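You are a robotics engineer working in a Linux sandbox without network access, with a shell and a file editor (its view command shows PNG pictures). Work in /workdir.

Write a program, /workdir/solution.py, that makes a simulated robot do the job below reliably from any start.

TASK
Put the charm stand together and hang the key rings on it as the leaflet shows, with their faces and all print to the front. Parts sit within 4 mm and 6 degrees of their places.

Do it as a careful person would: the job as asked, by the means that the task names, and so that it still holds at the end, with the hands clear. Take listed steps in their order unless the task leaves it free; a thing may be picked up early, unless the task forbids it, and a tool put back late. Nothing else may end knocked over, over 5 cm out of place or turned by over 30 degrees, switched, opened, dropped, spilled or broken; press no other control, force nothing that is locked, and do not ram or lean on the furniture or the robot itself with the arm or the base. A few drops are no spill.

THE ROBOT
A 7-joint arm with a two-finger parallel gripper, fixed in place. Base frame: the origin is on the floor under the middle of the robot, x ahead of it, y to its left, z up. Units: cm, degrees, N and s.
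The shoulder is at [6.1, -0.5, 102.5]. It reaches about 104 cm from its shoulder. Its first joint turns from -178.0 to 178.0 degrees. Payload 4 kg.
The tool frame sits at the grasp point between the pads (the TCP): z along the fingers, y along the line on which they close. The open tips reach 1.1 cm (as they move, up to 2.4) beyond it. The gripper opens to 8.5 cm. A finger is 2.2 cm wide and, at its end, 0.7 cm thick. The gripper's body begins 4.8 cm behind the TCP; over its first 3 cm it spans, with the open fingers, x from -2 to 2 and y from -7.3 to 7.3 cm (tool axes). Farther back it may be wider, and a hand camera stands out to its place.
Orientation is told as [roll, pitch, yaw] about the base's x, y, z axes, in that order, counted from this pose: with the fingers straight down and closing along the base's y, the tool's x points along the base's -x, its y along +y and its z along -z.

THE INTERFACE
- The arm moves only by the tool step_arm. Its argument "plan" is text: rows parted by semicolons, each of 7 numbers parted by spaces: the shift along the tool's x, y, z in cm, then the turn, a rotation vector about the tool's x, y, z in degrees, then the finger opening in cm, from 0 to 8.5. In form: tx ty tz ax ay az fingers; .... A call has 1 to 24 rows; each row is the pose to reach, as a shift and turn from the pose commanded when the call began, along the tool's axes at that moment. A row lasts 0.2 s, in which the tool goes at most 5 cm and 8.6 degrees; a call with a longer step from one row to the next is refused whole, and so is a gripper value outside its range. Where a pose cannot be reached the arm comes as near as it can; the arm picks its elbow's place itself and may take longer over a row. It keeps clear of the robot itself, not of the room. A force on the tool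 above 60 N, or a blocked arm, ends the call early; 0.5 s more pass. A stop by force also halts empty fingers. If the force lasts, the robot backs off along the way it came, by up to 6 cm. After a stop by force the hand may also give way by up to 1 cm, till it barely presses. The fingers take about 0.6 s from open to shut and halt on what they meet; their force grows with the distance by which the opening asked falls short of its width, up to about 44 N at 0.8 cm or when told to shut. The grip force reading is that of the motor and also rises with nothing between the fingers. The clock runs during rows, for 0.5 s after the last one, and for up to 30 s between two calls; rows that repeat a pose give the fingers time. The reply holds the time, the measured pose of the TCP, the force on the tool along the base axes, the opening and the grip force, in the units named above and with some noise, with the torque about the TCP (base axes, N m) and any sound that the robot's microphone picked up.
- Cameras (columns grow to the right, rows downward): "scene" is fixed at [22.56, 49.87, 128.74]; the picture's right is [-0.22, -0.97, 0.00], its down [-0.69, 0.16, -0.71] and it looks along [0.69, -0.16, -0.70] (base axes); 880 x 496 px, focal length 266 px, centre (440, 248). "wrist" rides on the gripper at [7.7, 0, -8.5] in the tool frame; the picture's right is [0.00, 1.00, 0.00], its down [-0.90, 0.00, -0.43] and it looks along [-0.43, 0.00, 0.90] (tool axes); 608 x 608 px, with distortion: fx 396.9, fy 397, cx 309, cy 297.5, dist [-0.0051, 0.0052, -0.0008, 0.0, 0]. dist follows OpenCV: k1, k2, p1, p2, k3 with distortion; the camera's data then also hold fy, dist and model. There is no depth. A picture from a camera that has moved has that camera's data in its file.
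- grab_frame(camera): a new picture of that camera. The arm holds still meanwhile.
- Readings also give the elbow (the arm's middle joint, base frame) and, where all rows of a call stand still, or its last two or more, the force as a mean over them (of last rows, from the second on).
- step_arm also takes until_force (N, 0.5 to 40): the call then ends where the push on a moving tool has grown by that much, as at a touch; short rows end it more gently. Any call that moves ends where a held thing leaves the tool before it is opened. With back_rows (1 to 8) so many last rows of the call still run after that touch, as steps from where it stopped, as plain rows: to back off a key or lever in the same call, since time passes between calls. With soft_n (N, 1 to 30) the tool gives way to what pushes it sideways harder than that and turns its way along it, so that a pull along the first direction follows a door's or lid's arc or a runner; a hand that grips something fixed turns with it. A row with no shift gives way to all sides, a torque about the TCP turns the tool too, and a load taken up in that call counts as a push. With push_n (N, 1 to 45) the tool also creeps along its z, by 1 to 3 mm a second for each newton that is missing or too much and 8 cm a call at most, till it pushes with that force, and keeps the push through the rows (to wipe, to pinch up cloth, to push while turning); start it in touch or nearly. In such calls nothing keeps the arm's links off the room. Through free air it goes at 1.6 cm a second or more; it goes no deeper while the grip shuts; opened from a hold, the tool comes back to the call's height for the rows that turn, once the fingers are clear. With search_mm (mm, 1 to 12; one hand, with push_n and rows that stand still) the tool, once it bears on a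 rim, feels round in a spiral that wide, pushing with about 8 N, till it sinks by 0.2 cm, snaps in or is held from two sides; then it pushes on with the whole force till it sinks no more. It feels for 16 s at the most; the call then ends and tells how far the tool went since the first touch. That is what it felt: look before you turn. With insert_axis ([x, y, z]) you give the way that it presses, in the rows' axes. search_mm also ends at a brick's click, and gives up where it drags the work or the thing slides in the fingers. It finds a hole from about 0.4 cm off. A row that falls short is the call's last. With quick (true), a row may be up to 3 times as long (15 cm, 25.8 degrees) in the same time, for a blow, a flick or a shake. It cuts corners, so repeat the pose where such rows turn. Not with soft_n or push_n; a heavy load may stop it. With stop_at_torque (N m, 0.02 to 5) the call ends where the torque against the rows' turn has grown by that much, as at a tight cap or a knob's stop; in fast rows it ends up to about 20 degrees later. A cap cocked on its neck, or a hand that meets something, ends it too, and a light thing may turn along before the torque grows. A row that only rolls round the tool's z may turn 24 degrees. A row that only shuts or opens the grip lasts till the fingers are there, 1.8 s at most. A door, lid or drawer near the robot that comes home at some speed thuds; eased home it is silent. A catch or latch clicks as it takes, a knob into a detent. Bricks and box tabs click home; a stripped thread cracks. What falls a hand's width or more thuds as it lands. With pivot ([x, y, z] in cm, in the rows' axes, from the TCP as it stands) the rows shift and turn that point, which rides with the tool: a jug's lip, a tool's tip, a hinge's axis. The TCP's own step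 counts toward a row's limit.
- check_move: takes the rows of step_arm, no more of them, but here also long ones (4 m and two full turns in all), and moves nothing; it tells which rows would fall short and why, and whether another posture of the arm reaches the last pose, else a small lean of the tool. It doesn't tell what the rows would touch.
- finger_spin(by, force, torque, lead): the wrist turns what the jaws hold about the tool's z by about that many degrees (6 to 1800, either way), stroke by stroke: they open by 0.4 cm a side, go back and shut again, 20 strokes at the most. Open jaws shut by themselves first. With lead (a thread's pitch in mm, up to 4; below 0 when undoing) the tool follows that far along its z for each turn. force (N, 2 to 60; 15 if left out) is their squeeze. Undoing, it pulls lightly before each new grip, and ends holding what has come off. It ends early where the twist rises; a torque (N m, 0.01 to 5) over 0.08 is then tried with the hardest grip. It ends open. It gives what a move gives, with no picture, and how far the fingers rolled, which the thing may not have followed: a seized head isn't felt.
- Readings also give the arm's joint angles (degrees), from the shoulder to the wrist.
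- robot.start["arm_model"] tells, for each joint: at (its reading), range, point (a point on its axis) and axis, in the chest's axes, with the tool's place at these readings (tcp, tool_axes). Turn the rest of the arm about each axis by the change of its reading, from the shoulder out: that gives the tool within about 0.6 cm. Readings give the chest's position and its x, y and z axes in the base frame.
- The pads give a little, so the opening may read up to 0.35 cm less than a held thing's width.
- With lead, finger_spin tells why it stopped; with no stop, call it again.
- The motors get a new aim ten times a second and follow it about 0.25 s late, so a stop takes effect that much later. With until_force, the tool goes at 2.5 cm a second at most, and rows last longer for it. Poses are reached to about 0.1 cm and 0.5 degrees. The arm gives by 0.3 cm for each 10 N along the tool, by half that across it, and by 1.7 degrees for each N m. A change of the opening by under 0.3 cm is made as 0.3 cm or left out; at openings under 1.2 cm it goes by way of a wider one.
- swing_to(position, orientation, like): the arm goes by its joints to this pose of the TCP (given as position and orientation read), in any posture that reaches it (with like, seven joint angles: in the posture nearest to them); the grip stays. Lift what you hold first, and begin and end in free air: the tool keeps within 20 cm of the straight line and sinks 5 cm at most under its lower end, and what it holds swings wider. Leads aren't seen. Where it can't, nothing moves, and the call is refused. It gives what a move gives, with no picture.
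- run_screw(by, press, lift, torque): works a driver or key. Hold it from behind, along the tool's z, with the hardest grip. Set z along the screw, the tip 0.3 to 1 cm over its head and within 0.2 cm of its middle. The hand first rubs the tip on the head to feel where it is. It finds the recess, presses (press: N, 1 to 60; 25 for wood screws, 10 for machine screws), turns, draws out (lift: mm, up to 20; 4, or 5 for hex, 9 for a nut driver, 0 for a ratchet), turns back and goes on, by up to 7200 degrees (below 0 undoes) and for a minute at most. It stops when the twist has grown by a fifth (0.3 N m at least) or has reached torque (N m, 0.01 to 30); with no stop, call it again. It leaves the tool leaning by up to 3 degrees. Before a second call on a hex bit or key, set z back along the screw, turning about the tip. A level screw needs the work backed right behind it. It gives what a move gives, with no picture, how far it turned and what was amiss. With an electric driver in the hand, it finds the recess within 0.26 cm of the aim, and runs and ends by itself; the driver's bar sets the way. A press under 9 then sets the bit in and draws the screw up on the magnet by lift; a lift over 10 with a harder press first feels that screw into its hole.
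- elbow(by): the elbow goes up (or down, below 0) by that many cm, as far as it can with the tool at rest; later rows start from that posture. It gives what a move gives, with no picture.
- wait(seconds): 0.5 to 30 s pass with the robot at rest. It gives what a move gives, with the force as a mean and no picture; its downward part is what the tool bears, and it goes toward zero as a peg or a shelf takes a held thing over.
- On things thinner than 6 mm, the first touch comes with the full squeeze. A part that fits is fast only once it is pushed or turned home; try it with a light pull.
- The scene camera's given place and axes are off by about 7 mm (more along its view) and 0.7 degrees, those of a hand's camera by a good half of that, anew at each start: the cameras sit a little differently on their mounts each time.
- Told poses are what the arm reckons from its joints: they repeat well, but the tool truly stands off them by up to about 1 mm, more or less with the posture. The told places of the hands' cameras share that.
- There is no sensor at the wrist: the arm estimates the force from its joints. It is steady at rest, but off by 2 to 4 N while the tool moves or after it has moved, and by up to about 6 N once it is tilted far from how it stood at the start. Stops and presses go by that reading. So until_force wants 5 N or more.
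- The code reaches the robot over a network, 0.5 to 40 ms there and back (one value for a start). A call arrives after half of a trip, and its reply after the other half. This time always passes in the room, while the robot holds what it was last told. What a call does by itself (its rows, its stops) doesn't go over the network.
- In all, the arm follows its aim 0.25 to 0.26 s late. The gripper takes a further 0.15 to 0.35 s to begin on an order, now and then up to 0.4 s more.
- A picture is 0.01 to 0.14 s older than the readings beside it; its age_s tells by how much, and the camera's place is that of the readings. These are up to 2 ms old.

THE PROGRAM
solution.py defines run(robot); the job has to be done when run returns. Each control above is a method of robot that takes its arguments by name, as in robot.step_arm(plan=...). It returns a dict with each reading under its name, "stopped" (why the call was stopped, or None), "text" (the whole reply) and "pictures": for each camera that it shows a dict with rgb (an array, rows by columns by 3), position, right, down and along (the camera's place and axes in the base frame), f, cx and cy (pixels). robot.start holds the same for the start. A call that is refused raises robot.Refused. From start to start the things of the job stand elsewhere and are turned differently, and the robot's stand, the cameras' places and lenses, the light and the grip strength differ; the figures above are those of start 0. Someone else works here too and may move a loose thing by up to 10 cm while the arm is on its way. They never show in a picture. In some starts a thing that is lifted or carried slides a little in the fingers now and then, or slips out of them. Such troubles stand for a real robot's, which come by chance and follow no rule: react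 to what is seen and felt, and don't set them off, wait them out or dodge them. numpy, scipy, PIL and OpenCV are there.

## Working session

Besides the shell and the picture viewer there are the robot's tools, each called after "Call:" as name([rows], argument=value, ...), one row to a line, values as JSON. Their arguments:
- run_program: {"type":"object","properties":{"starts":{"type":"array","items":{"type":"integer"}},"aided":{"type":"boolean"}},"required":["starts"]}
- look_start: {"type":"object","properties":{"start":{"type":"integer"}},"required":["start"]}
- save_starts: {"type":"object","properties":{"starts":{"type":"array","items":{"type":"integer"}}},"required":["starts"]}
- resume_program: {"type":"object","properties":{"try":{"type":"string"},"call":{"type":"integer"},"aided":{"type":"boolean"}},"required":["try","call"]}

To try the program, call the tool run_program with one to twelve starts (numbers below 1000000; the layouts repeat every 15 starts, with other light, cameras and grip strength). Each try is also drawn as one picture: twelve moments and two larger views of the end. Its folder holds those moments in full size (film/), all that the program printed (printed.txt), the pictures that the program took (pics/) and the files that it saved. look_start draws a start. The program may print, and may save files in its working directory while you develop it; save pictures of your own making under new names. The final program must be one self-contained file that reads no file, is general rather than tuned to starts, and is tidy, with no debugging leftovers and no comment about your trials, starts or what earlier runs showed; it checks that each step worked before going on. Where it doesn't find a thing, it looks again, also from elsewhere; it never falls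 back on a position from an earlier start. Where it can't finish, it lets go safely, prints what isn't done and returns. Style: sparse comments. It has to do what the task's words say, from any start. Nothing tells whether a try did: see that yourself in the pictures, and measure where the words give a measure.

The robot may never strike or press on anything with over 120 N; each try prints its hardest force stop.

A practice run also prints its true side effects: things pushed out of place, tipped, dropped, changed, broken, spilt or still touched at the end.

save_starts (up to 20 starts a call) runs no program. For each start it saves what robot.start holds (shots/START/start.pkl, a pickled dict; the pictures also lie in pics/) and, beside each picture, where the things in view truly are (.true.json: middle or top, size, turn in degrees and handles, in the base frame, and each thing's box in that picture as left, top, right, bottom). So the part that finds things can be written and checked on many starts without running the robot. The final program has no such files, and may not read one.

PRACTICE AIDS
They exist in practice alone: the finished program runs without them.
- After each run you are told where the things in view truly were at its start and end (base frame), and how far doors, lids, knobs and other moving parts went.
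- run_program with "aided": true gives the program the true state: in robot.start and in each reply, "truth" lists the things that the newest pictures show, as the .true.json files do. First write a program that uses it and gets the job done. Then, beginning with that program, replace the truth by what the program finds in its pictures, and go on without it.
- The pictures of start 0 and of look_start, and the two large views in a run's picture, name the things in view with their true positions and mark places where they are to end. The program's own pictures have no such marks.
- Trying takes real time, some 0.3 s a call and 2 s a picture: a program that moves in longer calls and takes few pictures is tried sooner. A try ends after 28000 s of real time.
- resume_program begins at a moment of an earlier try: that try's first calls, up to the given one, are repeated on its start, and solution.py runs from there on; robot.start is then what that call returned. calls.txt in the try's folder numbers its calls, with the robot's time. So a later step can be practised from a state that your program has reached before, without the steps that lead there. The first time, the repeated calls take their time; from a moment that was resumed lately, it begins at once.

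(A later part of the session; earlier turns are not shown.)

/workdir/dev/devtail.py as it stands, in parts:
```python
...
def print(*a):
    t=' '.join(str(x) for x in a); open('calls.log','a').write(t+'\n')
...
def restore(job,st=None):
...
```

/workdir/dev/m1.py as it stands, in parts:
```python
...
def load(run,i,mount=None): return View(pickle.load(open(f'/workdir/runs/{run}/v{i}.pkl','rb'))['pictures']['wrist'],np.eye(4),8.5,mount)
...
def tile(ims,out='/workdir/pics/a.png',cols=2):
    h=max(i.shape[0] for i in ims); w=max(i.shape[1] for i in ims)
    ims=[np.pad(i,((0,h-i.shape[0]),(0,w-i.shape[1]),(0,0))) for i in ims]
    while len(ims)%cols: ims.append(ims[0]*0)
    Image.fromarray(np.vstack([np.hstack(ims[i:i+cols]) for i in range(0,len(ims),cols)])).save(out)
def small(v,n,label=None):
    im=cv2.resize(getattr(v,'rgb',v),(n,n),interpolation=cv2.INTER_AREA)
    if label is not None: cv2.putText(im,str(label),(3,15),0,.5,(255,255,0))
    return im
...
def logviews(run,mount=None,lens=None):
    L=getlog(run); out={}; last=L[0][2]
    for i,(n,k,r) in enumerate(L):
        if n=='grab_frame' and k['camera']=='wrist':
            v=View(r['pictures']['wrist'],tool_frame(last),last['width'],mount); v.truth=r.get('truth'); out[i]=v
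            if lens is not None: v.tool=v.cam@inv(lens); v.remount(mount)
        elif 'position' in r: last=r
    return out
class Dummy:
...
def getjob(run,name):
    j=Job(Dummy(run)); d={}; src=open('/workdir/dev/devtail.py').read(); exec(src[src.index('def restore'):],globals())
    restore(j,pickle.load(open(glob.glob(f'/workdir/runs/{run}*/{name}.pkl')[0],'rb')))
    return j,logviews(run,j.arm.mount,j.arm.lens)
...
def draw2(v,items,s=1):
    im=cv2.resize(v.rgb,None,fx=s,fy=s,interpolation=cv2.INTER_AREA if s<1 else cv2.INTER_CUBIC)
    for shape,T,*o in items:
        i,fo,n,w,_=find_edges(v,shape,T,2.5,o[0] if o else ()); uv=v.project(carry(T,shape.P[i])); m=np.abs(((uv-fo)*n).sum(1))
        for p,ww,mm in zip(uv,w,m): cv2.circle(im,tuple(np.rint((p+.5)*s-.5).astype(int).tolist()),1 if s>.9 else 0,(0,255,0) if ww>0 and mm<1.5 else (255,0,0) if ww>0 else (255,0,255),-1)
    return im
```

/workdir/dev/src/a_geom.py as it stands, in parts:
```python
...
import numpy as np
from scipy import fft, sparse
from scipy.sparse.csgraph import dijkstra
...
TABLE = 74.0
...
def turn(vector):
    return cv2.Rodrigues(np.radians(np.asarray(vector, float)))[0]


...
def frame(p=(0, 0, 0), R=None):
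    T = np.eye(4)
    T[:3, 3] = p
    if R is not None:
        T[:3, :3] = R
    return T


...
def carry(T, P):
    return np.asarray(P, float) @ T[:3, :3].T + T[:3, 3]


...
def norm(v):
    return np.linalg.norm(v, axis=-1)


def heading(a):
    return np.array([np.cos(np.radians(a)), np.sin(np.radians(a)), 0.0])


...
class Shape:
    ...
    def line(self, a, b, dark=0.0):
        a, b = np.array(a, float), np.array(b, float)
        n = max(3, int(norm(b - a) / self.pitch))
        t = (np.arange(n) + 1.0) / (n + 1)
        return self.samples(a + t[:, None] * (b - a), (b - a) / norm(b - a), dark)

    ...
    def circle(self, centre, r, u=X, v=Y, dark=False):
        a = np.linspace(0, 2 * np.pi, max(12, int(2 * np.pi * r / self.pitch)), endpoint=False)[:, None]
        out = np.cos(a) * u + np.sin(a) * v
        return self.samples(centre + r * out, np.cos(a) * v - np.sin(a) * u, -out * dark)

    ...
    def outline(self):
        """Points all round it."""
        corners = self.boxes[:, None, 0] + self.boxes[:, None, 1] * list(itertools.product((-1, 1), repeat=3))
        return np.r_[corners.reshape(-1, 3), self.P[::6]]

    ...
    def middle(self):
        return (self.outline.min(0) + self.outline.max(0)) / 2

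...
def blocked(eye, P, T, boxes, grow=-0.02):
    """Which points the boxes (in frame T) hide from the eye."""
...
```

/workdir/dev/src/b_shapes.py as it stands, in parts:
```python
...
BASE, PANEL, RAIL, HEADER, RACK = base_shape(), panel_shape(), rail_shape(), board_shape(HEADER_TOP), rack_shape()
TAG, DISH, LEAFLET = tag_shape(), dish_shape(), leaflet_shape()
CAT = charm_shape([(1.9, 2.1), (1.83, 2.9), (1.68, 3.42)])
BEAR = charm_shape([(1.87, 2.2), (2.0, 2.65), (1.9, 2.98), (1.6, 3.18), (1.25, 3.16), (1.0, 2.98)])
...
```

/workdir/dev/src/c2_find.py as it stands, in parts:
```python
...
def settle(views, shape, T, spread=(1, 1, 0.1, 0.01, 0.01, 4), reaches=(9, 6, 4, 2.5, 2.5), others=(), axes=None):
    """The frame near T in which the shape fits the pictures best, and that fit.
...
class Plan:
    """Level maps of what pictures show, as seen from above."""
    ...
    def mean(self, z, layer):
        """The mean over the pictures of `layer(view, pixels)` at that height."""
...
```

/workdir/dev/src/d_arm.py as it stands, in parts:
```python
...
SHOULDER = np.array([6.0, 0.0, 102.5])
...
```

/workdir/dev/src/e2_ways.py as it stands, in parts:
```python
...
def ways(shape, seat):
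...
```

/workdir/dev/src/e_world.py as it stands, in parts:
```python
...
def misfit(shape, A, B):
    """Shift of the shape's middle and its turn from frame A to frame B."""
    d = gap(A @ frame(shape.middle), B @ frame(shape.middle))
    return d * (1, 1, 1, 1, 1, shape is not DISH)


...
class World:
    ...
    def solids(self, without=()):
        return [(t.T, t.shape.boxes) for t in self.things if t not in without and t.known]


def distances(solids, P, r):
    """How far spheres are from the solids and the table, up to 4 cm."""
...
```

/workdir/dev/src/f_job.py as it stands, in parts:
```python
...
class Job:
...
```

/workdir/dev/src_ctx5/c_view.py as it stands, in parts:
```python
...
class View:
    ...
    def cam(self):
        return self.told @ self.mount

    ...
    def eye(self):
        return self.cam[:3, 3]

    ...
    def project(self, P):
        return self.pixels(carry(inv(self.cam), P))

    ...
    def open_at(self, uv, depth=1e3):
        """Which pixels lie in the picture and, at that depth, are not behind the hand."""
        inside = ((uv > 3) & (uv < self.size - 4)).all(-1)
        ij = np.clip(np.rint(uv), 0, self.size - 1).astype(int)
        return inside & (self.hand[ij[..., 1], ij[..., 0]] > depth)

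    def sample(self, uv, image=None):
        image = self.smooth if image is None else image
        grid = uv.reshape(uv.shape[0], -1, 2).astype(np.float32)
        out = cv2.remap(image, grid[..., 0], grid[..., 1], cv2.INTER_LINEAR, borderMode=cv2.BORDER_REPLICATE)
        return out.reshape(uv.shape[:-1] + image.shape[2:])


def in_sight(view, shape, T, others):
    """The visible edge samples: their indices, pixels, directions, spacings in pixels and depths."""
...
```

```bash
cd /workdir; cat dev/x10.py; ls runs | tail -20; python3 - <<'E'
import pickle,glob
for f in sorted(glob.glob('/workdir/runs/028*/log.pkl')):
    L=pickle.load(open(f,'rb'))
    for i,(n,k,r) in enumerate(L):
        if n=='check_move': print(i,{a:b for a,b in r.items() if a!='pictures'})
E
nproc; free -g
```

```text
def run(robot):
    j=Job(robot); arm=j.arm
    arm.move(raised(arm.T,116)); arm.swing(j.perch(),arm.chain.postures(j.perch())[0])
    def chk(ws):
        r=robot.check_move(plan='; '.join(' '.join('%.3f'%v for v in (*gap(arm.T,T),8)) for T in ws)); print({k:v for k,v in r.items() if k!='text'}.keys(),r['text'])
    chk([aim((60,10,90),0,30),aim((60,30,90),90,30)])
    chk([aim((60,10,90),0,30),aim((60,30,90),90,30),aim((60,30,90),170,10),aim((60,30,90),260,10)])
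    chk([aim((60,10,90),0,30),aim((120,30,90),0,30),aim((60,10,90),0,30)])
    chk([aim((25,0,110),0,10)])
    S=aim(SHOULDER*(1,1,0)+heading(10)*64+Z*123,10,66); Q=arm.chain.postures(S); print(np.round(Q[0]),np.round(Q[7]))
    for q in (Q[0],Q[7]*(1,1,1,1,0,1,0)+(0,0,0,0,165,0,-165),Q[3],Q[4],Q[0]): print(arm.swing(S,q),arm.q)
024_start127
024_start128
024_start129
025_start101
025_start130
026_start131
026_start132
026_start133
026_start134
026_start135
026_start136
026_start137
026_start138
026_start139
026_start140
026_start141
026_start142
027_start134
027_start138
028_start0
3 {'stopped': None, 'text': 'every row is in reach', 'every row is in reach': '', 'truth': [{'name': 'slotted stand base', 'centre': [64.3, 31.9, 75.2], 'size': [27.0, 17.0, 2.4], 'yaw': -32.0, 'tilt': 0, 'foot_top_z': [74.0, 76.4]}, {'name': 'stepped side panel', 'centre': [84.2, 20.0, 85.4], 'size': [0.9, 10.4, 21.9], 'yaw': -74.0, 'tilt': 0, 'foot_top_z': [74.5, 96.4]}, {'name': 'stepped side panel', 'centre': [86.2, 12.7, 85.4], 'size': [0.9, 10.4, 21.9], 'yaw': -74.0, 'tilt': 0, 'foot_top_z': [74.5, 96.4]}, {'name': 'peg rail', 'centre': [43.1, 41.3, 76.1], 'size': [26.0, 3.6, 3.2], 'yaw': 41.0, 'tilt': 0, 'foot_top_z': [74.5, 77.7]}, {'name': 'peg rail', 'centre': [39.1, 45.9, 76.1], 'size': [26.0, 3.6, 3.2], 'yaw': 41.0, 'tilt': 0, 'foot_top_z': [74.5, 77.7]}, {'name': 'header sign', 'centre': [34.3, 51.4, 78.4], 'size': [26.0, 0.9, 7.8], 'yaw': 41.0, 'tilt': 0, 'foot_top_z': [74.5, 82.3]}, {'name': 'price tag', 'centre': [69.1, 5.0, 76.5], 'size': [5.0, 0.3, 4.2], 'yaw': -45.0, 'tilt': 0, 'foot_top_z': [74.4, 78.6]}, {'name': 'pink clay dish', 'centre': [73.6, -7.9, 75.1], 'size': [5.2, 5.1, 2.2], 'yaw': -110.0, 'tilt': 0, 'foot_top_z': [74.0, 76.2]}, {'name': 'green clay dish', 'centre':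 [67.1, -2.8, 75.1], 'size': [5.2, 5.1, 2.2], 'yaw': 66.0, 'tilt': 0, 'foot_top_z': [74.0, 76.2]}, {'name': 'orange cat key ring', 'centre': [44.4, 19.3, 77.3], 'size': [3.9, 0.8, 5.8], 'yaw': -44.0, 'tilt': 0, 'foot_top_z': [74.4, 80.2]}, {'name': 'green cat key ring', 'centre': [57.7, 6.3, 77.3], 'size': [3.9, 0.8, 5.8], 'yaw': -44.0, 'tilt': 0, 'foot_top_z': [74.4, 80.2]}, {'name': 'orange cat key ring', 'centre': [48.9, 14.9, 77.3], 'size': [3.9, 0.8, 5.8], 'yaw': -44.0, 'tilt': 0, 'foot_top_z': [74.4, 80.2]}, {'name': 'green cat key ring', 'centre': [53.3, 10.6, 77.3], 'size': [3.9, 0.8, 5.8], 'yaw': -44.0, 'tilt': 0, 'foot_top_z': [74.4, 80.2]}, {'name': 'blue bear key ring', 'centre': [53.1, 19.2, 77.3], 'size': [4.0, 0.8, 5.8], 'yaw': -44.0, 'tilt': 0, 'foot_top_z': [74.4, 80.2]}, {'name': 'yellow bear key ring', 'centre': [57.5, 14.9, 77.3], 'size': [4.0, 0.8, 5.8], 'yaw': -44.0, 'tilt': 0, 'foot_top_z': [74.4, 80.2]}, {'name': 'blue bear key ring', 'centre': [61.9, 10.5, 77.3], 'size': [4.0, 0.8, 5.8], 'yaw': -44.0, 'tilt': 0, 'foot_top_z': [74.4, 80.2]}]}
4 {'stopped': None, 'text': 'would fall short: row 3, 4 (row 3: joint 6, 7 at its end (1 is at the shoulder); short by 0.2 cm and 20.0 degrees; another posture of the arm reaches the last pose)', 'would fall short': 'row 3, 4 (row 3: joint 6, 7 at its end (1 is at the shoulder); short by 0.2 cm and 20.0 degrees; another posture of the arm reaches the last pose)', 'truth': [{'name': 'slotted stand base', 'centre': [64.3, 31.9, 75.2], 'size': [27.0, 17.0, 2.4], 'yaw': -32.0, 'tilt': 0, 'foot_top_z': [74.0, 76.4]}, {'name': 'stepped side panel', 'centre': [84.2, 20.0, 85.4], 'size': [0.9, 10.4, 21.9], 'yaw': -74.0, 'tilt': 0, 'foot_top_z': [74.5, 96.4]}, {'name': 'stepped side panel', 'centre': [86.2, 12.7, 85.4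], 'size': [0.9, 10.4, 21.9], 'yaw': -74.0, 'tilt': 0, 'foot_top_z': [74.5, 96.4]}, {'name': 'peg rail', 'centre': [43.1, 41.3, 76.1], 'size': [26.0, 3.6, 3.2], 'yaw': 41.0, 'tilt': 0, 'foot_top_z': [74.5, 77.7]}, {'name': 'peg rail', 'centre': [39.1, 45.9, 76.1], 'size': [26.0, 3.6, 3.2], 'yaw': 41.0, 'tilt': 0, 'foot_top_z': [74.5, 77.7]}, {'name': 'header sign', 'centre': [34.3, 51.4, 78.4], 'size': [26.0, 0.9, 7.8], 'yaw': 41.0, 'tilt': 0, 'foot_top_z': [74.5, 82.3]}, {'name': 'price tag', 'centre': [69.1, 5.0, 76.5], 'size': [5.0, 0.3, 4.2], 'yaw': -45.0, 'tilt': 0, 'foot_top_z': [74.4, 78.6]}, {'name': 'pink clay dish', 'centre': [73.6, -7.9, 75.1], 'size': [5.2, 5.1, 2.2], 'yaw': -110.0, 'tilt': 0, 'foot_top_z': [74.0, 76.2]}, {'name': 'green clay dish', 'centre': [67.1, -2.8, 75.1], 'size': [5.2, 5.1, 2.2], 'yaw': 66.0, 'tilt': 0, 'foot_top_z': [74.0, 76.2]}, {'name': 'orange cat key ring', 'centre': [44.4, 19.3, 77.3], 'size': [3.9, 0.8, 5.8], 'yaw': -44.0, 'tilt': 0, 'foot_top_z': [74.4, 80.2]}, {'name': 'green cat key ring', 'centre': [57.7, 6.3, 77.3], 'size': [3.9, 0.8, 5.8], 'yaw': -44.0, 'tilt': 0, 'foot_top_z': [74.4, 80.2]}, {'name': 'orange cat key ring', 'centre': [48.9, 14.9, 77.3], 'size': [3.9, 0.8, 5.8], 'yaw': -44.0, 'tilt': 0, 'foot_top_z': [74.4, 80.2]}, {'name': 'green cat key ring', 'centre': [53.3, 10.6, 77.3], 'size': [3.9, 0.8, 5.8], 'yaw': -44.0, 'tilt': 0, 'foot_top_z': [74.4, 80.2]}, {'name': 'blue bear key ring', 'centre': [53.1, 19.2, 77.3], 'size': [4.0, 0.8, 5.8], 'yaw': -44.0, 'tilt': 0, 'foot_top_z': [74.4, 80.2]}, {'name': 'yellow bear key ring', 'centre': [57.5, 14.9, 77.3], 'size': [4.0, 0.8, 5.8], 'yaw': -44.0, 'tilt': 0, 'foot_top_z': [74.4, 80.2]}, {'name': 'blue bear key ring', 'centre': [61.9, 10.5, 77.3], 'size': [4.0, 0.8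, 5.8], 'yaw': -44.0, 'tilt': 0, 'foot_top_z': [74.4, 80.2]}]}
5 {'stopped': None, 'text': 'would fall short: row 2, 3 (row 2: joint 4 at its end (1 is at the shoulder); short by 30.6 cm and 0.0 degrees; another posture of the arm reaches the last pose)', 'would fall short': 'row 2, 3 (row 2: joint 4 at its end (1 is at the shoulder); short by 30.6 cm and 0.0 degrees; another posture of the arm reaches the last pose)', 'truth': [{'name': 'slotted stand base', 'centre': [64.3, 31.9, 75.2], 'size': [27.0, 17.0, 2.4], 'yaw': -32.0, 'tilt': 0, 'foot_top_z': [74.0, 76.4]}, {'name': 'stepped side panel', 'centre': [84.2, 20.0, 85.4], 'size': [0.9, 10.4, 21.9], 'yaw': -74.0, 'tilt': 0, 'foot_top_z': [74.5, 96.4]}, {'name': 'stepped side panel', 'centre': [86.2, 12.7, 85.4], 'size': [0.9, 10.4, 21.9], 'yaw': -74.0, 'tilt': 0, 'foot_top_z': [74.5, 96.4]}, {'name': 'peg rail', 'centre': [43.1, 41.3, 76.1], 'size': [26.0, 3.6, 3.2], 'yaw': 41.0, 'tilt': 0, 'foot_top_z': [74.5, 77.7]}, {'name': 'peg rail', 'centre': [39.1, 45.9, 76.1], 'size': [26.0, 3.6, 3.2], 'yaw': 41.0, 'tilt': 0, 'foot_top_z': [74.5, 77.7]}, {'name': 'header sign', 'centre': [34.3, 51.4, 78.4], 'size': [26.0, 0.9, 7.8], 'yaw': 41.0, 'tilt': 0, 'foot_top_z': [74.5, 82.3]}, {'name': 'price tag', 'centre': [69.1, 5.0, 76.5], 'size': [5.0, 0.3, 4.2], 'yaw': -45.0, 'tilt': 0, 'foot_top_z': [74.4, 78.6]}, {'name': 'pink clay dish', 'centre': [73.6, -7.9, 75.1], 'size': [5.2, 5.1, 2.2], 'yaw': -110.0, 'tilt': 0, 'foot_top_z': [74.0, 76.2]}, {'name': 'green clay dish', 'centre': [67.1, -2.8, 75.1], 'size': [5.2, 5.1, 2.2], 'yaw': 66.0, 'tilt': 0, 'foot_top_z': [74.0, 76.2]}, {'name': 'orange cat key ring', 'centre': [44.4, 19.3, 77.3], 'size': [3.9, 0.8, 5.8], 'yaw': -44.0, 'tilt': 0, 'foot_top_z': [74.4, 80.2]}, {'name':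 'green cat key ring', 'centre': [57.7, 6.3, 77.3], 'size': [3.9, 0.8, 5.8], 'yaw': -44.0, 'tilt': 0, 'foot_top_z': [74.4, 80.2]}, {'name': 'orange cat key ring', 'centre': [48.9, 14.9, 77.3], 'size': [3.9, 0.8, 5.8], 'yaw': -44.0, 'tilt': 0, 'foot_top_z': [74.4, 80.2]}, {'name': 'green cat key ring', 'centre': [53.3, 10.6, 77.3], 'size': [3.9, 0.8, 5.8], 'yaw': -44.0, 'tilt': 0, 'foot_top_z': [74.4, 80.2]}, {'name': 'blue bear key ring', 'centre': [53.1, 19.2, 77.3], 'size': [4.0, 0.8, 5.8], 'yaw': -44.0, 'tilt': 0, 'foot_top_z': [74.4, 80.2]}, {'name': 'yellow bear key ring', 'centre': [57.5, 14.9, 77.3], 'size': [4.0, 0.8, 5.8], 'yaw': -44.0, 'tilt': 0, 'foot_top_z': [74.4, 80.2]}, {'name': 'blue bear key ring', 'centre': [61.9, 10.5, 77.3], 'size': [4.0, 0.8, 5.8], 'yaw': -44.0, 'tilt': 0, 'foot_top_z': [74.4, 80.2]}]}
6 {'stopped': None, 'text': 'every row is in reach', 'every row is in reach': '', 'truth': [{'name': 'slotted stand base', 'centre': [64.3, 31.9, 75.2], 'size': [27.0, 17.0, 2.4], 'yaw': -32.0, 'tilt': 0, 'foot_top_z': [74.0, 76.4]}, {'name': 'stepped side panel', 'centre': [84.2, 20.0, 85.4], 'size': [0.9, 10.4, 21.9], 'yaw': -74.0, 'tilt': 0, 'foot_top_z': [74.5, 96.4]}, {'name': 'stepped side panel', 'centre': [86.2, 12.7, 85.4], 'size': [0.9, 10.4, 21.9], 'yaw': -74.0, 'tilt': 0, 'foot_top_z': [74.5, 96.4]}, {'name': 'peg rail', 'centre': [43.1, 41.3, 76.1], 'size': [26.0, 3.6, 3.2], 'yaw': 41.0, 'tilt': 0, 'foot_top_z': [74.5, 77.7]}, {'name': 'peg rail', 'centre': [39.1, 45.9, 76.1], 'size': [26.0, 3.6, 3.2], 'yaw': 41.0, 'tilt': 0, 'foot_top_z': [74.5, 77.7]}, {'name': 'header sign', 'centre': [34.3, 51.4, 78.4], 'size': [26.0, 0.9, 7.8], 'yaw': 41.0, 'tilt': 0, 'foot_top_z': [74.5, 82.3]}, {'name': 'price tag', 'centre': [69.1, 5.0, 76.5], 'size':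 [5.0, 0.3, 4.2], 'yaw': -45.0, 'tilt': 0, 'foot_top_z': [74.4, 78.6]}, {'name': 'pink clay dish', 'centre': [73.6, -7.9, 75.1], 'size': [5.2, 5.1, 2.2], 'yaw': -110.0, 'tilt': 0, 'foot_top_z': [74.0, 76.2]}, {'name': 'green clay dish', 'centre': [67.1, -2.8, 75.1], 'size': [5.2, 5.1, 2.2], 'yaw': 66.0, 'tilt': 0, 'foot_top_z': [74.0, 76.2]}, {'name': 'orange cat key ring', 'centre': [44.4, 19.3, 77.3], 'size': [3.9, 0.8, 5.8], 'yaw': -44.0, 'tilt': 0, 'foot_top_z': [74.4, 80.2]}, {'name': 'green cat key ring', 'centre': [57.7, 6.3, 77.3], 'size': [3.9, 0.8, 5.8], 'yaw': -44.0, 'tilt': 0, 'foot_top_z': [74.4, 80.2]}, {'name': 'orange cat key ring', 'centre': [48.9, 14.9, 77.3], 'size': [3.9, 0.8, 5.8], 'yaw': -44.0, 'tilt': 0, 'foot_top_z': [74.4, 80.2]}, {'name': 'green cat key ring', 'centre': [53.3, 10.6, 77.3], 'size': [3.9, 0.8, 5.8], 'yaw': -44.0, 'tilt': 0, 'foot_top_z': [74.4, 80.2]}, {'name': 'blue bear key ring', 'centre': [53.1, 19.2, 77.3], 'size': [4.0, 0.8, 5.8], 'yaw': -44.0, 'tilt': 0, 'foot_top_z': [74.4, 80.2]}, {'name': 'yellow bear key ring', 'centre': [57.5, 14.9, 77.3], 'size': [4.0, 0.8, 5.8], 'yaw': -44.0, 'tilt': 0, 'foot_top_z': [74.4, 80.2]}, {'name': 'blue bear key ring', 'centre': [61.9, 10.5, 77.3], 'size': [4.0, 0.8, 5.8], 'yaw': -44.0, 'tilt': 0, 'foot_top_z': [74.4, 80.2]}]}
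2
               total        used        free      shared  buff/cache   available
Mem:               3           0           3           0           0           3
Swap:              0           0           0
```

```bash
cd /workdir; cat dev/t40.py; ls runs/02[3-7]*/d*.pkl | tr '\n' ' '; python3 - <<'E'
exec(open('/workdir/dev/m1.py').read())
ims=[]
V=logviews('023_start120'); ims+=[small(V[k],400,k) for k in (59,61,63)]
V=logviews('026_start140'); ks=sorted(V)[-3:]; ims+=[small(V[k],400,k) for k in ks]
tile(ims,cols=3)
E
```

```text
from m1 import *
import sys
ims=[]
for run in sys.argv[1:]:
    for f in sorted(glob.glob(f'/workdir/runs/{run}*/d[0-9]*.pkl'),key=lambda f:int(f.split('/d')[-1][:-4])):
        name=f.split('/')[-1][:-4]
        j,V=getjob(run,name)
        n=[int(l.split()[-1]) for l in open(glob.glob(f'/workdir/runs/{run}*/calls.log')[0]) if l.startswith('SAVED '+name+' ')][0]
        ks=[k for k in V if k<=n][-3:]
        part=j.world.things[j.extra[0]]
        0 and print(run,name,part.name,ks,j.extra[1].round(1))
        ims.append(small(V[ks[1]],250,name+' '+part.name))
tile(ims,cols=6)
runs/023_start120/drop.pkl runs/023_start126/d5.pkl runs/023_start126/d6.pkl runs/024_start128/d0.pkl runs/024_start128/d1.pkl runs/024_start128/d2.pkl runs/024_start128/d3.pkl runs/024_start128/d4.pkl runs/024_start129/d0.pkl runs/024_start129/d1.pkl runs/024_start129/d2.pkl runs/024_start129/d3.pkl runs/024_start129/d4.pkl runs/026_start136/d4.pkl runs/026_start140/d2.pkl runs/027_start134/d5.pkl runs/027_start134/d6.pkl runs/027_start134/d8.pkl runs/027_start134/d9.pkl runs/027_start138/d10.pkl runs/027_start138/d12.pkl runs/027_start138/d5.pkl runs/027_start138/d6.pkl runs/027_start138/d8.pkl runs/027_start138/d9.pkl 
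```

View /workdir/pics/a.png

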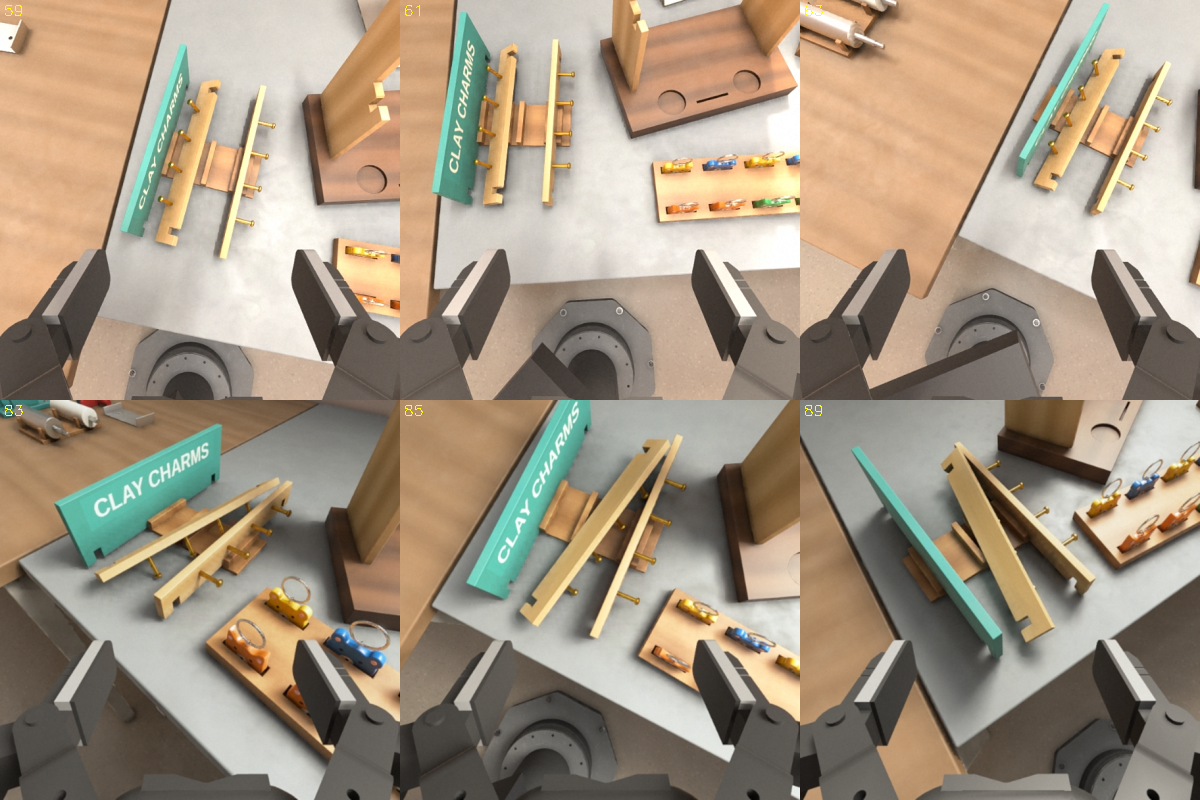

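```bash
cd /workdir; cat > dev/t50.py <<'E'
exec(open('/workdir/dev/m1.py').read())
ims=[]
for run in sys.argv[1:]:
    j,V=getjob(run,'end'); ks=sorted(V)[:5]
    pl=Plan([V[k] for k in ks],middle=(62,20),radius=52,cell=0.28)
    im=np.dstack([pl.mean(TABLE,lambda v,uv:v.sample(uv)[...,c]) for c in range(3)]).astype(np.uint8).copy()
    px=lambda P:np.rint((P[:,:2]-pl.corner)/pl.cell)[:,::-1].astype(np.int32)
    feet=[]
    for t in j.world.things:
        if t.parent is None and t.known:
            for T,b in [(t.T,t.shape.boxes[:1])]:
                c=carry(T,b[0,0]+b[0,1]*np.array([(-1,-1,-1),(1,-1,-1),(1,1,-1),(-1,1,-1)])); cv2.polylines(im,[px(c)],True,(255,0,0))
    for r in (40,60,80): cv2.circle(im,tuple(px(SHOULDER[None])[0].tolist()),int(r/pl.cell),(0,0,255))
    ims.append(im[::-1,::-1].copy())
tile(ims,cols=3)
E
python3 dev/t50.py 026_start131 026_start132 026_start135 026_start138 026_start139 026_start141
```

```text
(no output)
```

View /workdir/pics/a.png

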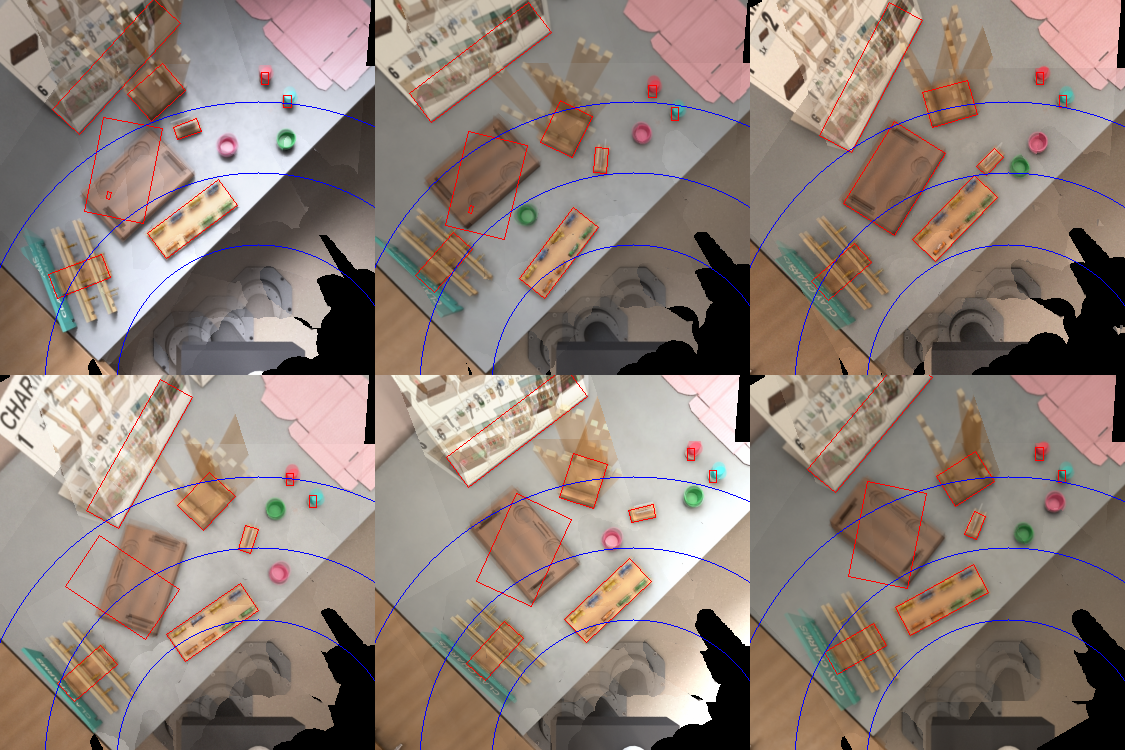

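```bash
cd /workdir
cat > dev/dd.py <<'E'
# drop data
exec(open('/workdir/dev/m1.py').read())
def cases():
    for f in sorted(glob.glob('/workdir/runs/*/d[0-9]*.pkl')):
        yield f.split('/')[-2],f.split('/')[-1][:-4]
_c={}
def case(run,name):
    if run not in _c: _c.clear(); _c[run]=getjob(run,name)[1]
    V=_c[run]; j=Job(Dummy(run)); restore(j,pickle.load(open(f'/workdir/runs/{run}/{name}.pkl','rb')))
    n=[int(l.split()[-1]) for l in open(f'/workdir/runs/{run}/calls.log') if l.startswith('SAVED '+name+' ')][0]
    ks=[k for k in V if k<=n][-3:]
    return j,j.world.things[j.extra[0]],j.extra[1],[V[k] for k in ks],V,ks
def crop(v,p,r,n):
    uv=v.project(np.array(p)[None])[0]; R=r*v.f[0]/norm(v.eye-p)
    return cv2.warpAffine(v.rgb,np.array([[n/2/R,0,n/2-uv[0]*n/2/R],[0,n/2/R,n/2-uv[1]*n/2/R]]),(n,n),flags=cv2.INTER_CUBIC)
E
python3 - <<'E'
exec(open('/workdir/dev/dd.py').read())
ims=[]
for run,name in cases():
    j,part,p,vs,V,ks=case(run,name)
    key={'side panel':'panel','rail':'rail','header':'header'}.get(part.name,part.name.split()[0]+(' clay' if 'dish' in part.name else ' cat' if part.shape is CAT else ' bear'))
    c=[t for v in vs for t in v.truth if key in t['name']]
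    known=[carry(t.T,t.shape.middle) for t in j.world.things if t.known and t.shape is part.shape]
    c=[t for t in c if all(norm(np.array(t['centre'])-k)>1.6 for k in known)]
    t=min(c,key=lambda t:norm(np.array(t['centre'])-p)) if c else None
    print(run,name,part.name,None if t is None else (np.round(np.array(t['centre'])-p,1).tolist(),t['yaw'],t['tilt']))
    q=p if t is None else np.array(t['centre'])
    ims.append(small(crop(vs[1],q,15 if part.shape in(PANEL,RAIL,HEADER) else 5,200),200,run[-3:]+name))
j,V=getjob('026_start131','end'); 
for k in sorted(V):
    v=V[k]
    if abs(v.width-6.4)<.15: ims.append(crop(v,carry(j.tag_block.T,(0,0,2.5)),4,200)); break
tile(ims,cols=7)
E
```

```text
023_start126 d5 pink dish ([-1.0, -3.9, 1.1], -28.0, 46)
023_start126 d6 green dish ([-0.7, -8.5, 0.1], 44.0, 0)
024_start128 d0 side panel ([6.0, 12.2, 1.3], 3.0, 96)
024_start128 d1 side panel ([-5.0, -4.1, 1.8], -87.0, 90)
024_start128 d2 rail ([-0.3, -0.5, 4.1], -24.0, 8)
024_start128 d3 rail ([-0.5, 0.5, 3.2], -28.0, 90)
024_start128 d4 header ([-2.9, 4.4, 1.0], 24.0, 90)
024_start129 d0 side panel ([-8.3, 1.4, 1.3], -93.0, 84)
024_start129 d1 side panel ([-13.2, -2.9, 1.3], -93.0, 84)
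024_start129 d2 rail ([-2.1, 0.1, 3.6], -4.0, 6)
024_start129 d3 rail ([-2.3, 1.7, 0.8], 41.0, 90)
024_start129 d4 header ([-0.0, -3.8, 1.0], 37.0, 90)
026_start136 d4 header ([0.1, 0.0, 3.4], 50.0, 0)
026_start140 d2 rail ([-0.2, 1.1, 0.7], 36.0, 55)
027_start134 d5 pink dish ([-1.1, -1.2, 2.5], 113.0, 0)
027_start134 d6 green dish ([-0.2, -0.9, 0.1], -158.0, 0)
027_start134 d8 orange key ring ([4.0, -0.9, 1.8], -102.0, 90)
027_start134 d9 green key ring ([1.0, 1.0, 2.6], 27.0, 76)
027_start138 d10 orange key ring ([-10.1, -6.0, 3.4], -38.0, 0)
027_start138 d12 blue key ring ([4.0, -1.7, 1.8], 170.0, 90)
027_start138 d5 pink dish ([6.2, -11.2, 0.1], 112.0, 0)
027_start138 d6 green dish ([0.7, 0.9, 2.3], -172.0, 10)
027_start138 d8 orange key ring ([-5.5, 1.7, 3.2], 173.0, 95)
027_start138 d9 green key ring ([-3.9, -9.3, 2.0], -47.0, 69)
```

View /workdir/pics/a.png

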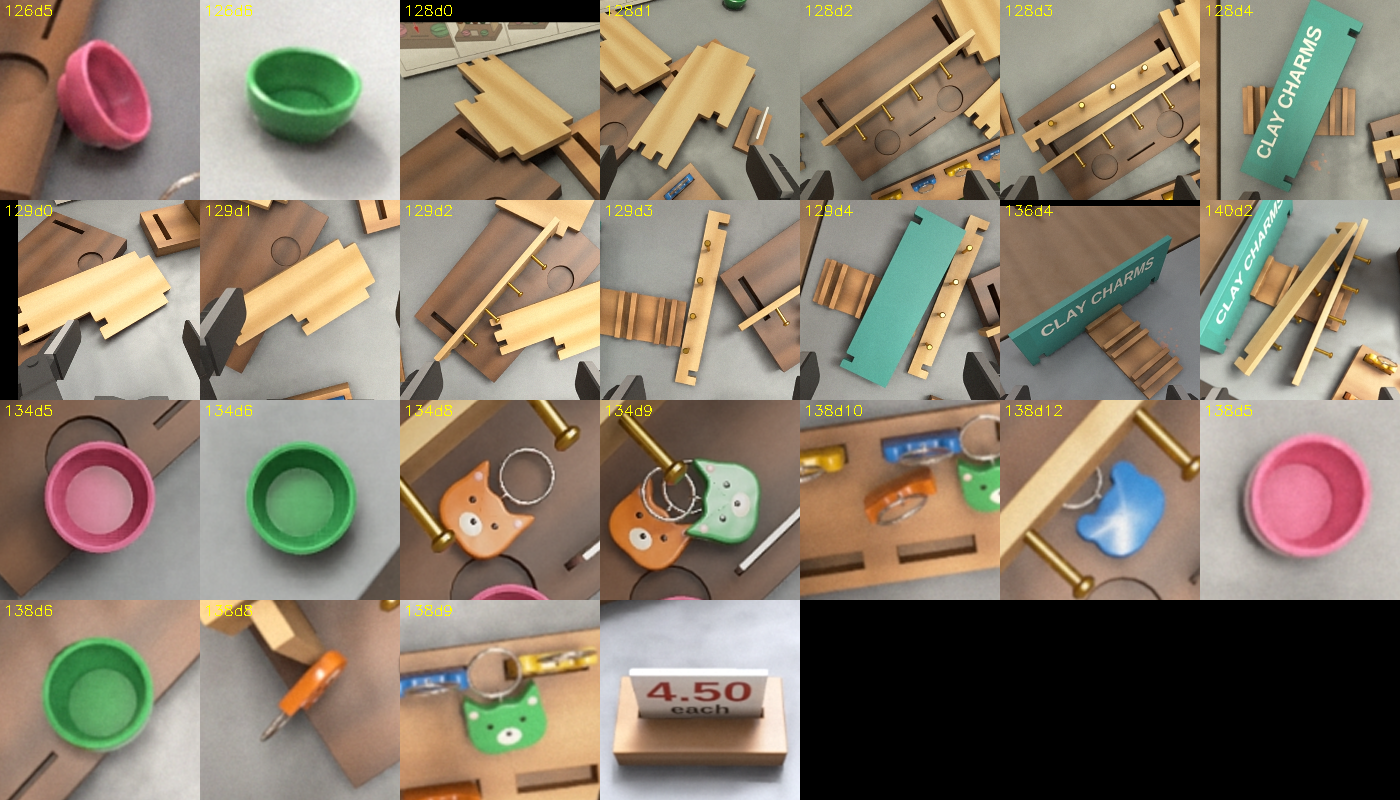

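```bash
cd /workdir; cp -r dev/src dev/src_ctx6; sed -i 's/^from scipy import fft, sparse/from scipy import fft, ndimage, sparse/' dev/src/a_geom.py
cat > dev/src/c3_fallen.py <<'E'


# ---------------------------------------------------------------- finding a part that has fallen

DIRECTIONS = np.array([heading(137.5 * i) * np.sqrt(1 - z * z) + Z * z for i, z in enumerate(np.arange(0.5, 48) / 48)])


def filling(shape, count=40):
    """Points inside a shape."""
    rng, bulk = np.random.default_rng(0), shape.boxes[:, 1].prod(1)
    boxes = shape.boxes[rng.choice(len(bulk), count, p=bulk / bulk.sum())]
    return boxes[:, 0] + boxes[:, 1] * rng.uniform(-0.8, 0.8, (count, 3))


def chroma(rgb):
    c = np.log(rgb + 12)
    return c - c.mean(-1, keepdims=True)


def tint_of(view, shape, T, others):
    """The colour of a part, whatever the shade."""
    P = carry(T, filling(shape, 200))
    uv = view.project(P)
    shown = view.open_at(uv) & ~np.any([blocked(view.eye, P, U, boxes) for U, boxes in others], 0)
    return np.median(chroma(view.sample(uv))[shown if shown.sum() > 10 else slice(None)], 0)


def likeness(view, tint):
    """How like that colour each pixel is, from 0 to 1."""
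    return np.exp(-(norm(chroma(view.smooth) - tint) / (0.08 + 0.3 * norm(tint))) ** 2).astype(np.float32)


def strange_edges(view, things):
    """For each pixel, the distance to the nearest edge that isn't one of the things', and that edge's normal."""
    light = np.log(cv2.GaussianBlur(view.smooth, (0, 0), 0.8) + 20)
    gx, gy = cv2.Scharr(light, -1, 1, 0) / 32, cv2.Scharr(light, -1, 0, 1) / 32
    edges = cv2.Canny((gx * 1000).astype(np.int16), (gy * 1000).astype(np.int16), 15, 30, L2gradient=True) > 0
    angle = np.angle(((gx + 1j * gy) ** 2).sum(2)) / 2
    for thing in things:
        _, uv, t, step, _ = in_sight(view, thing.shape, thing.T, [(o.T, o.shape.boxes) for o in things if o is not thing])
        course = np.full(edges.shape, np.nan, np.float32)
        for p, d, length in zip(uv, t, step):
            ends = np.rint([p - d * length / 2, p + d * length / 2]).astype(int).tolist()
            cv2.line(course, *map(tuple, ends), float(np.arctan2(d[1], d[0])), 4)
        edges &= ~(np.abs(np.cos(course - angle)) < 0.3)
    away, (i, j) = ndimage.distance_transform_edt(~edges, return_indices=True)
    return np.dstack([away, np.cos(angle[i, j]), np.sin(angle[i, j])])


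class Heap:
    """A block of space over the table, with the signs of a part in it: edges in each direction, and its colour."""

    def __init__(self, views, shape, tint, middle, things):
        self.shape, self.inside = shape, filling(shape, 30)
        self.radius = norm(shape.outline - shape.middle).max()
        self.cell = cell = 0.25 + 0.013 * self.radius
        self.rim, self.wide, self.high = int(self.radius / cell) + 2, int(24 / cell), int(4 / cell)
        self.size = self.wide + 2 * self.rim
        self.levels = self.high + int(min(2 * self.radius, 13) / cell) + 2
        self.corner = np.r_[middle[:2] - cell * self.size / 2, TABLE]
        self.above = np.mean([v.eye - middle for v in views], 0)
        grid = self.corner + cell * np.mgrid[:self.levels, :self.size, :self.size][[1, 2, 0]].reshape(3, -1).T
        signs = np.ones((len(DIRECTIONS) + 1, len(grid)), np.float32)
        for view in views:
            uv = view.project(grid)
            column, row = np.clip(np.rint(uv), 0, view.size - 1).astype(int).T
            away, nx, ny = strange_edges(view, things)[row, column].T
            plane = np.cross(grid - view.eye, np.c_[-ny, nx] @ view.cam[:3, :2].T)
            plane, hidden = (plane / norm(plane)[:, None]).astype(np.float32), ~view.open_at(uv)
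            near = np.exp(-(away * norm(grid - view.eye) / view.f[0] / (1.3 * cell)) ** 2).astype(np.float32)
            for sign, direction in zip(signs, DIRECTIONS.astype(np.float32)):
                sign *= 0.2 + np.where(hidden, 0.3, near * np.exp(-(plane @ direction / 0.35) ** 2))
            signs[-1] *= 0.2 + np.where(hidden, 0.3, likeness(view, tint)[row, column])
        signs **= 1 / len(views)
        signs[-1, distances([(t.T, t.shape.boxes) for t in things], grid + Z * 1e-3, 0) < -0.1] = -1
        self.signs = (100 * signs).astype(np.int16).reshape(len(signs), self.levels, -1)
        lengths = np.bincount(shape.edge)[shape.edge]
        self.order = np.argsort(np.random.default_rng(0).exponential(size=len(lengths)) * lengths ** 0.4)[:200]
        self.shown = np.array([~blocked(100 * d, shape.P[self.order], np.eye(4), shape.boxes, -0.08)
                               for d in np.r_[DIRECTIONS, -DIRECTIONS]])
        self.outline = shape.outline - shape.middle

    def place(self, R):
        """How well the part fits where it fits best when turned like that, and its frame there."""
        shape, turned = self.shape, self.outline @ R[2]
        if np.ptp(turned) / self.cell > self.levels - self.high - 2:
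            return 0, frame()
        i = self.order[self.shown[(np.r_[DIRECTIONS, -DIRECTIONS] @ (self.above @ R)).argmax()]][:70]
        kinds = np.r_[np.abs(shape.T[i] @ R.T @ DIRECTIONS.T).argmax(1), np.full(len(self.inside), -1)]
        P = (np.r_[shape.P[i], self.inside] - shape.middle) @ R.T - Z * turned.min()
        x, y, z = np.maximum(np.rint(P / self.cell) + (self.rim, self.rim, 0), 0).astype(int).T
        total = np.zeros((self.high, self.wide * self.size), np.int16)
        for kind, level, at in zip(kinds.tolist(), z.tolist(), (x * self.size + y).tolist()):
            total += self.signs[kind, level:level + self.high, at:at + total.shape[1]]
        total = total.reshape(self.high, self.wide, -1)[..., :self.wide]
        z, x, y = np.unravel_index(total.argmax(), total.shape)
        p = self.corner + self.cell * np.array([x + self.rim, y + self.rim, z]) - Z * turned.min()
        return total[z, x, y] / len(kinds), frame(p, R) @ frame(-shape.middle)

    def guesses(self, count):
        """Likely frames of the part; attitudes in which it lies low are tried the most."""
        rng = np.random.default_rng(0)
        turns = Rotation.from_quat(rng.normal(size=(60000, 4))).as_matrix()
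        height = -(turns[:, 2] @ self.outline[ConvexHull(self.outline).vertices].T).min(1)
        odds = np.exp(-(height - height.min()) / 1.2) + 0.01
        turns = turns[rng.choice(len(turns), int(400 * self.radius) + 1000, False, odds / odds.sum())]
        extent, found = np.ptp(self.outline, axis=0), []
        play = 100 / (extent.sum() - extent)
        for kept, scale in ((40, 1.2), (25, 0.8), (count, 0.5), (count, 0)):
            ranked, found = sorted(found + [self.place(R) for R in turns], key=lambda f: -f[0]), []
            for score, T in ranked[:1500]:
                if len(found) < kept and all(norm(misfit(self.shape, U, T) / np.r_[1, 1, 1, 2 * play]) > 1 for _, U in found):
                    found.append((score, T))
            turns = [T[:3, :3] @ turn(rng.normal(size=3) * play * scale) for _, T in found for _ in range(30)]
        self.scores = [f[0] for f in found]
        return [T for _, T in found]
E
cat > dev/t51.py <<'E'
exec(open('/workdir/dev/dd.py').read())
ims=[]; sel=sys.argv[1:]
for run,name in cases():
    if sel and not any(s in run[-3:]+name for s in sel): continue
    j,part,p,vs,V,ks=case(run,name)
    # tint: from the last view with this part's opening before the drop
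    L=[k for k in V if k<ks[0]]
    home={'side panel':None}
    j0=case(run,name)[0]
    tv=[V[k] for k in L if V[k].width<8 and abs(V[k].width-{PANEL:.9,RAIL:.9,HEADER:.9,DISH:5.2,CAT:3.77,BEAR:4.03}[part.shape])<.45][-1]
    w=next(ways(part.shape,np.eye(4))); 
    uv=tv.project(carry(tv.tool,[(x,0,z) for x in(-.5,0,.5,1) for z in (1.5,2,2.5)])); tint=np.median(chroma(tv.sample(uv)),0)
    t0=time.time(); things=[t for t in j.world.things if t.known]
    h=Heap(vs,part.shape,tint,p,things); t1=time.time(); G=h.guesses(14); t2=time.time()
    F=[settle(vs,part.shape,T,(.5,.5,.5,8,8,8),others=j.world.solids(),axes=T@frame(part.shape.middle)) for T in G]
    o=np.argsort([-f.snugness for _,f in F]); T,f=F[o[0]]
    print(run[-3:]+name,part.name,tint.round(2),'t',np.round([t1-t0,t2-t1,time.time()-t2],1),'rank',o[:4],'sc',np.round(h.scores)[o[:4]],'snug',np.round([F[k][1].snugness for k in o[:4]],2),'share %.2f'%f.share,(carry(T,part.shape.middle)-p).round(1),'tilt',round(np.degrees(np.arccos(T[2,2]))),flush=True)
    v=copy.copy(vs[1]); v.rgb=draw2(v,[(part.shape,T,j.world.solids())]) if part.shape in(PANEL,RAIL,HEADER) else draw2(v,[(part.shape,T,j.world.solids())],.999)[:608,:608]
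    ims.append(small(crop(v,carry(T,part.shape.middle),15 if part.shape in(PANEL,RAIL,HEADER) else 5,200),200,run[-3:]+name))
tile(ims,cols=7)
E
timeout 570 python3 dev/t51.py 128 140 136 134
```

```text
128d0 side panel [ 0.26  0.06 -0.32] t [1.2 3.1 2.1] rank [ 0  7 13  3] sc [75. 73. 71. 74.] snug [0.66 0.66 0.51 0.45] share 0.89 [ 5.9 12.2  1.3] tilt 96
128d1 side panel [ 0.24  0.06 -0.3 ] t [1.  3.2 2.4] rank [ 4  0 10  5] sc [78. 88. 74. 77.] snug [0.58 0.58 0.58 0.58] share 0.80 [-5.1 -4.1  1.8] tilt 90
128d2 rail [ 0.27  0.05 -0.32] t [1.1 3.6 2.1] rank [ 4  3  8 10] sc [82. 82. 82. 81.] snug [0.61 0.6  0.59 0.3 ] share 0.80 [-0.4 -0.5  4.1] tilt 7
128d3 rail [ 0.24  0.05 -0.29] t [1.  3.6 2. ] rank [ 2  6  3 11] sc [82. 81. 82. 80.] snug [0.44 0.44 0.43 0.26] share 0.62 [-0.5  0.6  3.2] tilt 89
128d4 header [-0.21  0.17  0.04] t [0.9 3.4 2.6] rank [ 3 12  0  1] sc [73. 68. 82. 81.] snug [0.63 0.63 0.63 0.63] share 0.90 [-3.   4.4  1.1] tilt 90
136d4 header [ 0.18  0.02 -0.2 ] t [0.9 3.2 2.2] rank [10 12  3 13] sc [68. 68. 69. 68.] snug [0.22 0.22 0.22 0.19] share 0.28 [-0.8 11.3  4.8] tilt 51
140d2 rail [ 0.24  0.06 -0.29] t [1.3 4.  2.6] rank [ 1 10  2  9] sc [83. 75. 80. 76.] snug [0.7 0.7 0.7 0.7] share 0.92 [-1.   2.3  2.8] tilt 55
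134d5 pink dish [ 0.24 -0.17 -0.07] t [1.2 3.4 0.5] rank [0 6 1 9] sc [84. 72. 76. 70.] snug [0.8  0.8  0.79 0.79] share 0.99 [-1.1 -1.1  2.5] tilt 1
134d6 green dish [ 0.24 -0.17 -0.07] t [0.6 3.3 0.5] rank [1 6 0 2] sc [60. 57. 72. 60.] snug [0.85 0.83 0.83 0.83] share 0.99 [-0.2 -0.9  2.2] tilt 177
134d8 orange key ring [ 0.29 -0.   -0.21] t [1.1 3.5 1.2] rank [ 1 11 12 13] sc [69. 66. 66. 66.] snug [0.29 0.26 0.25 0.25] share 0.40 [-3.8  8.8  1.6] tilt 137
134d9 green key ring [ 0.05  0.04 -0.12] t [1.1 3.4 1.4] rank [8 9 1 6] sc [64. 64. 66. 64.] snug [0.33 0.31 0.28 0.28] share 0.46 [0.4 0.9 1.7] tilt 148
```

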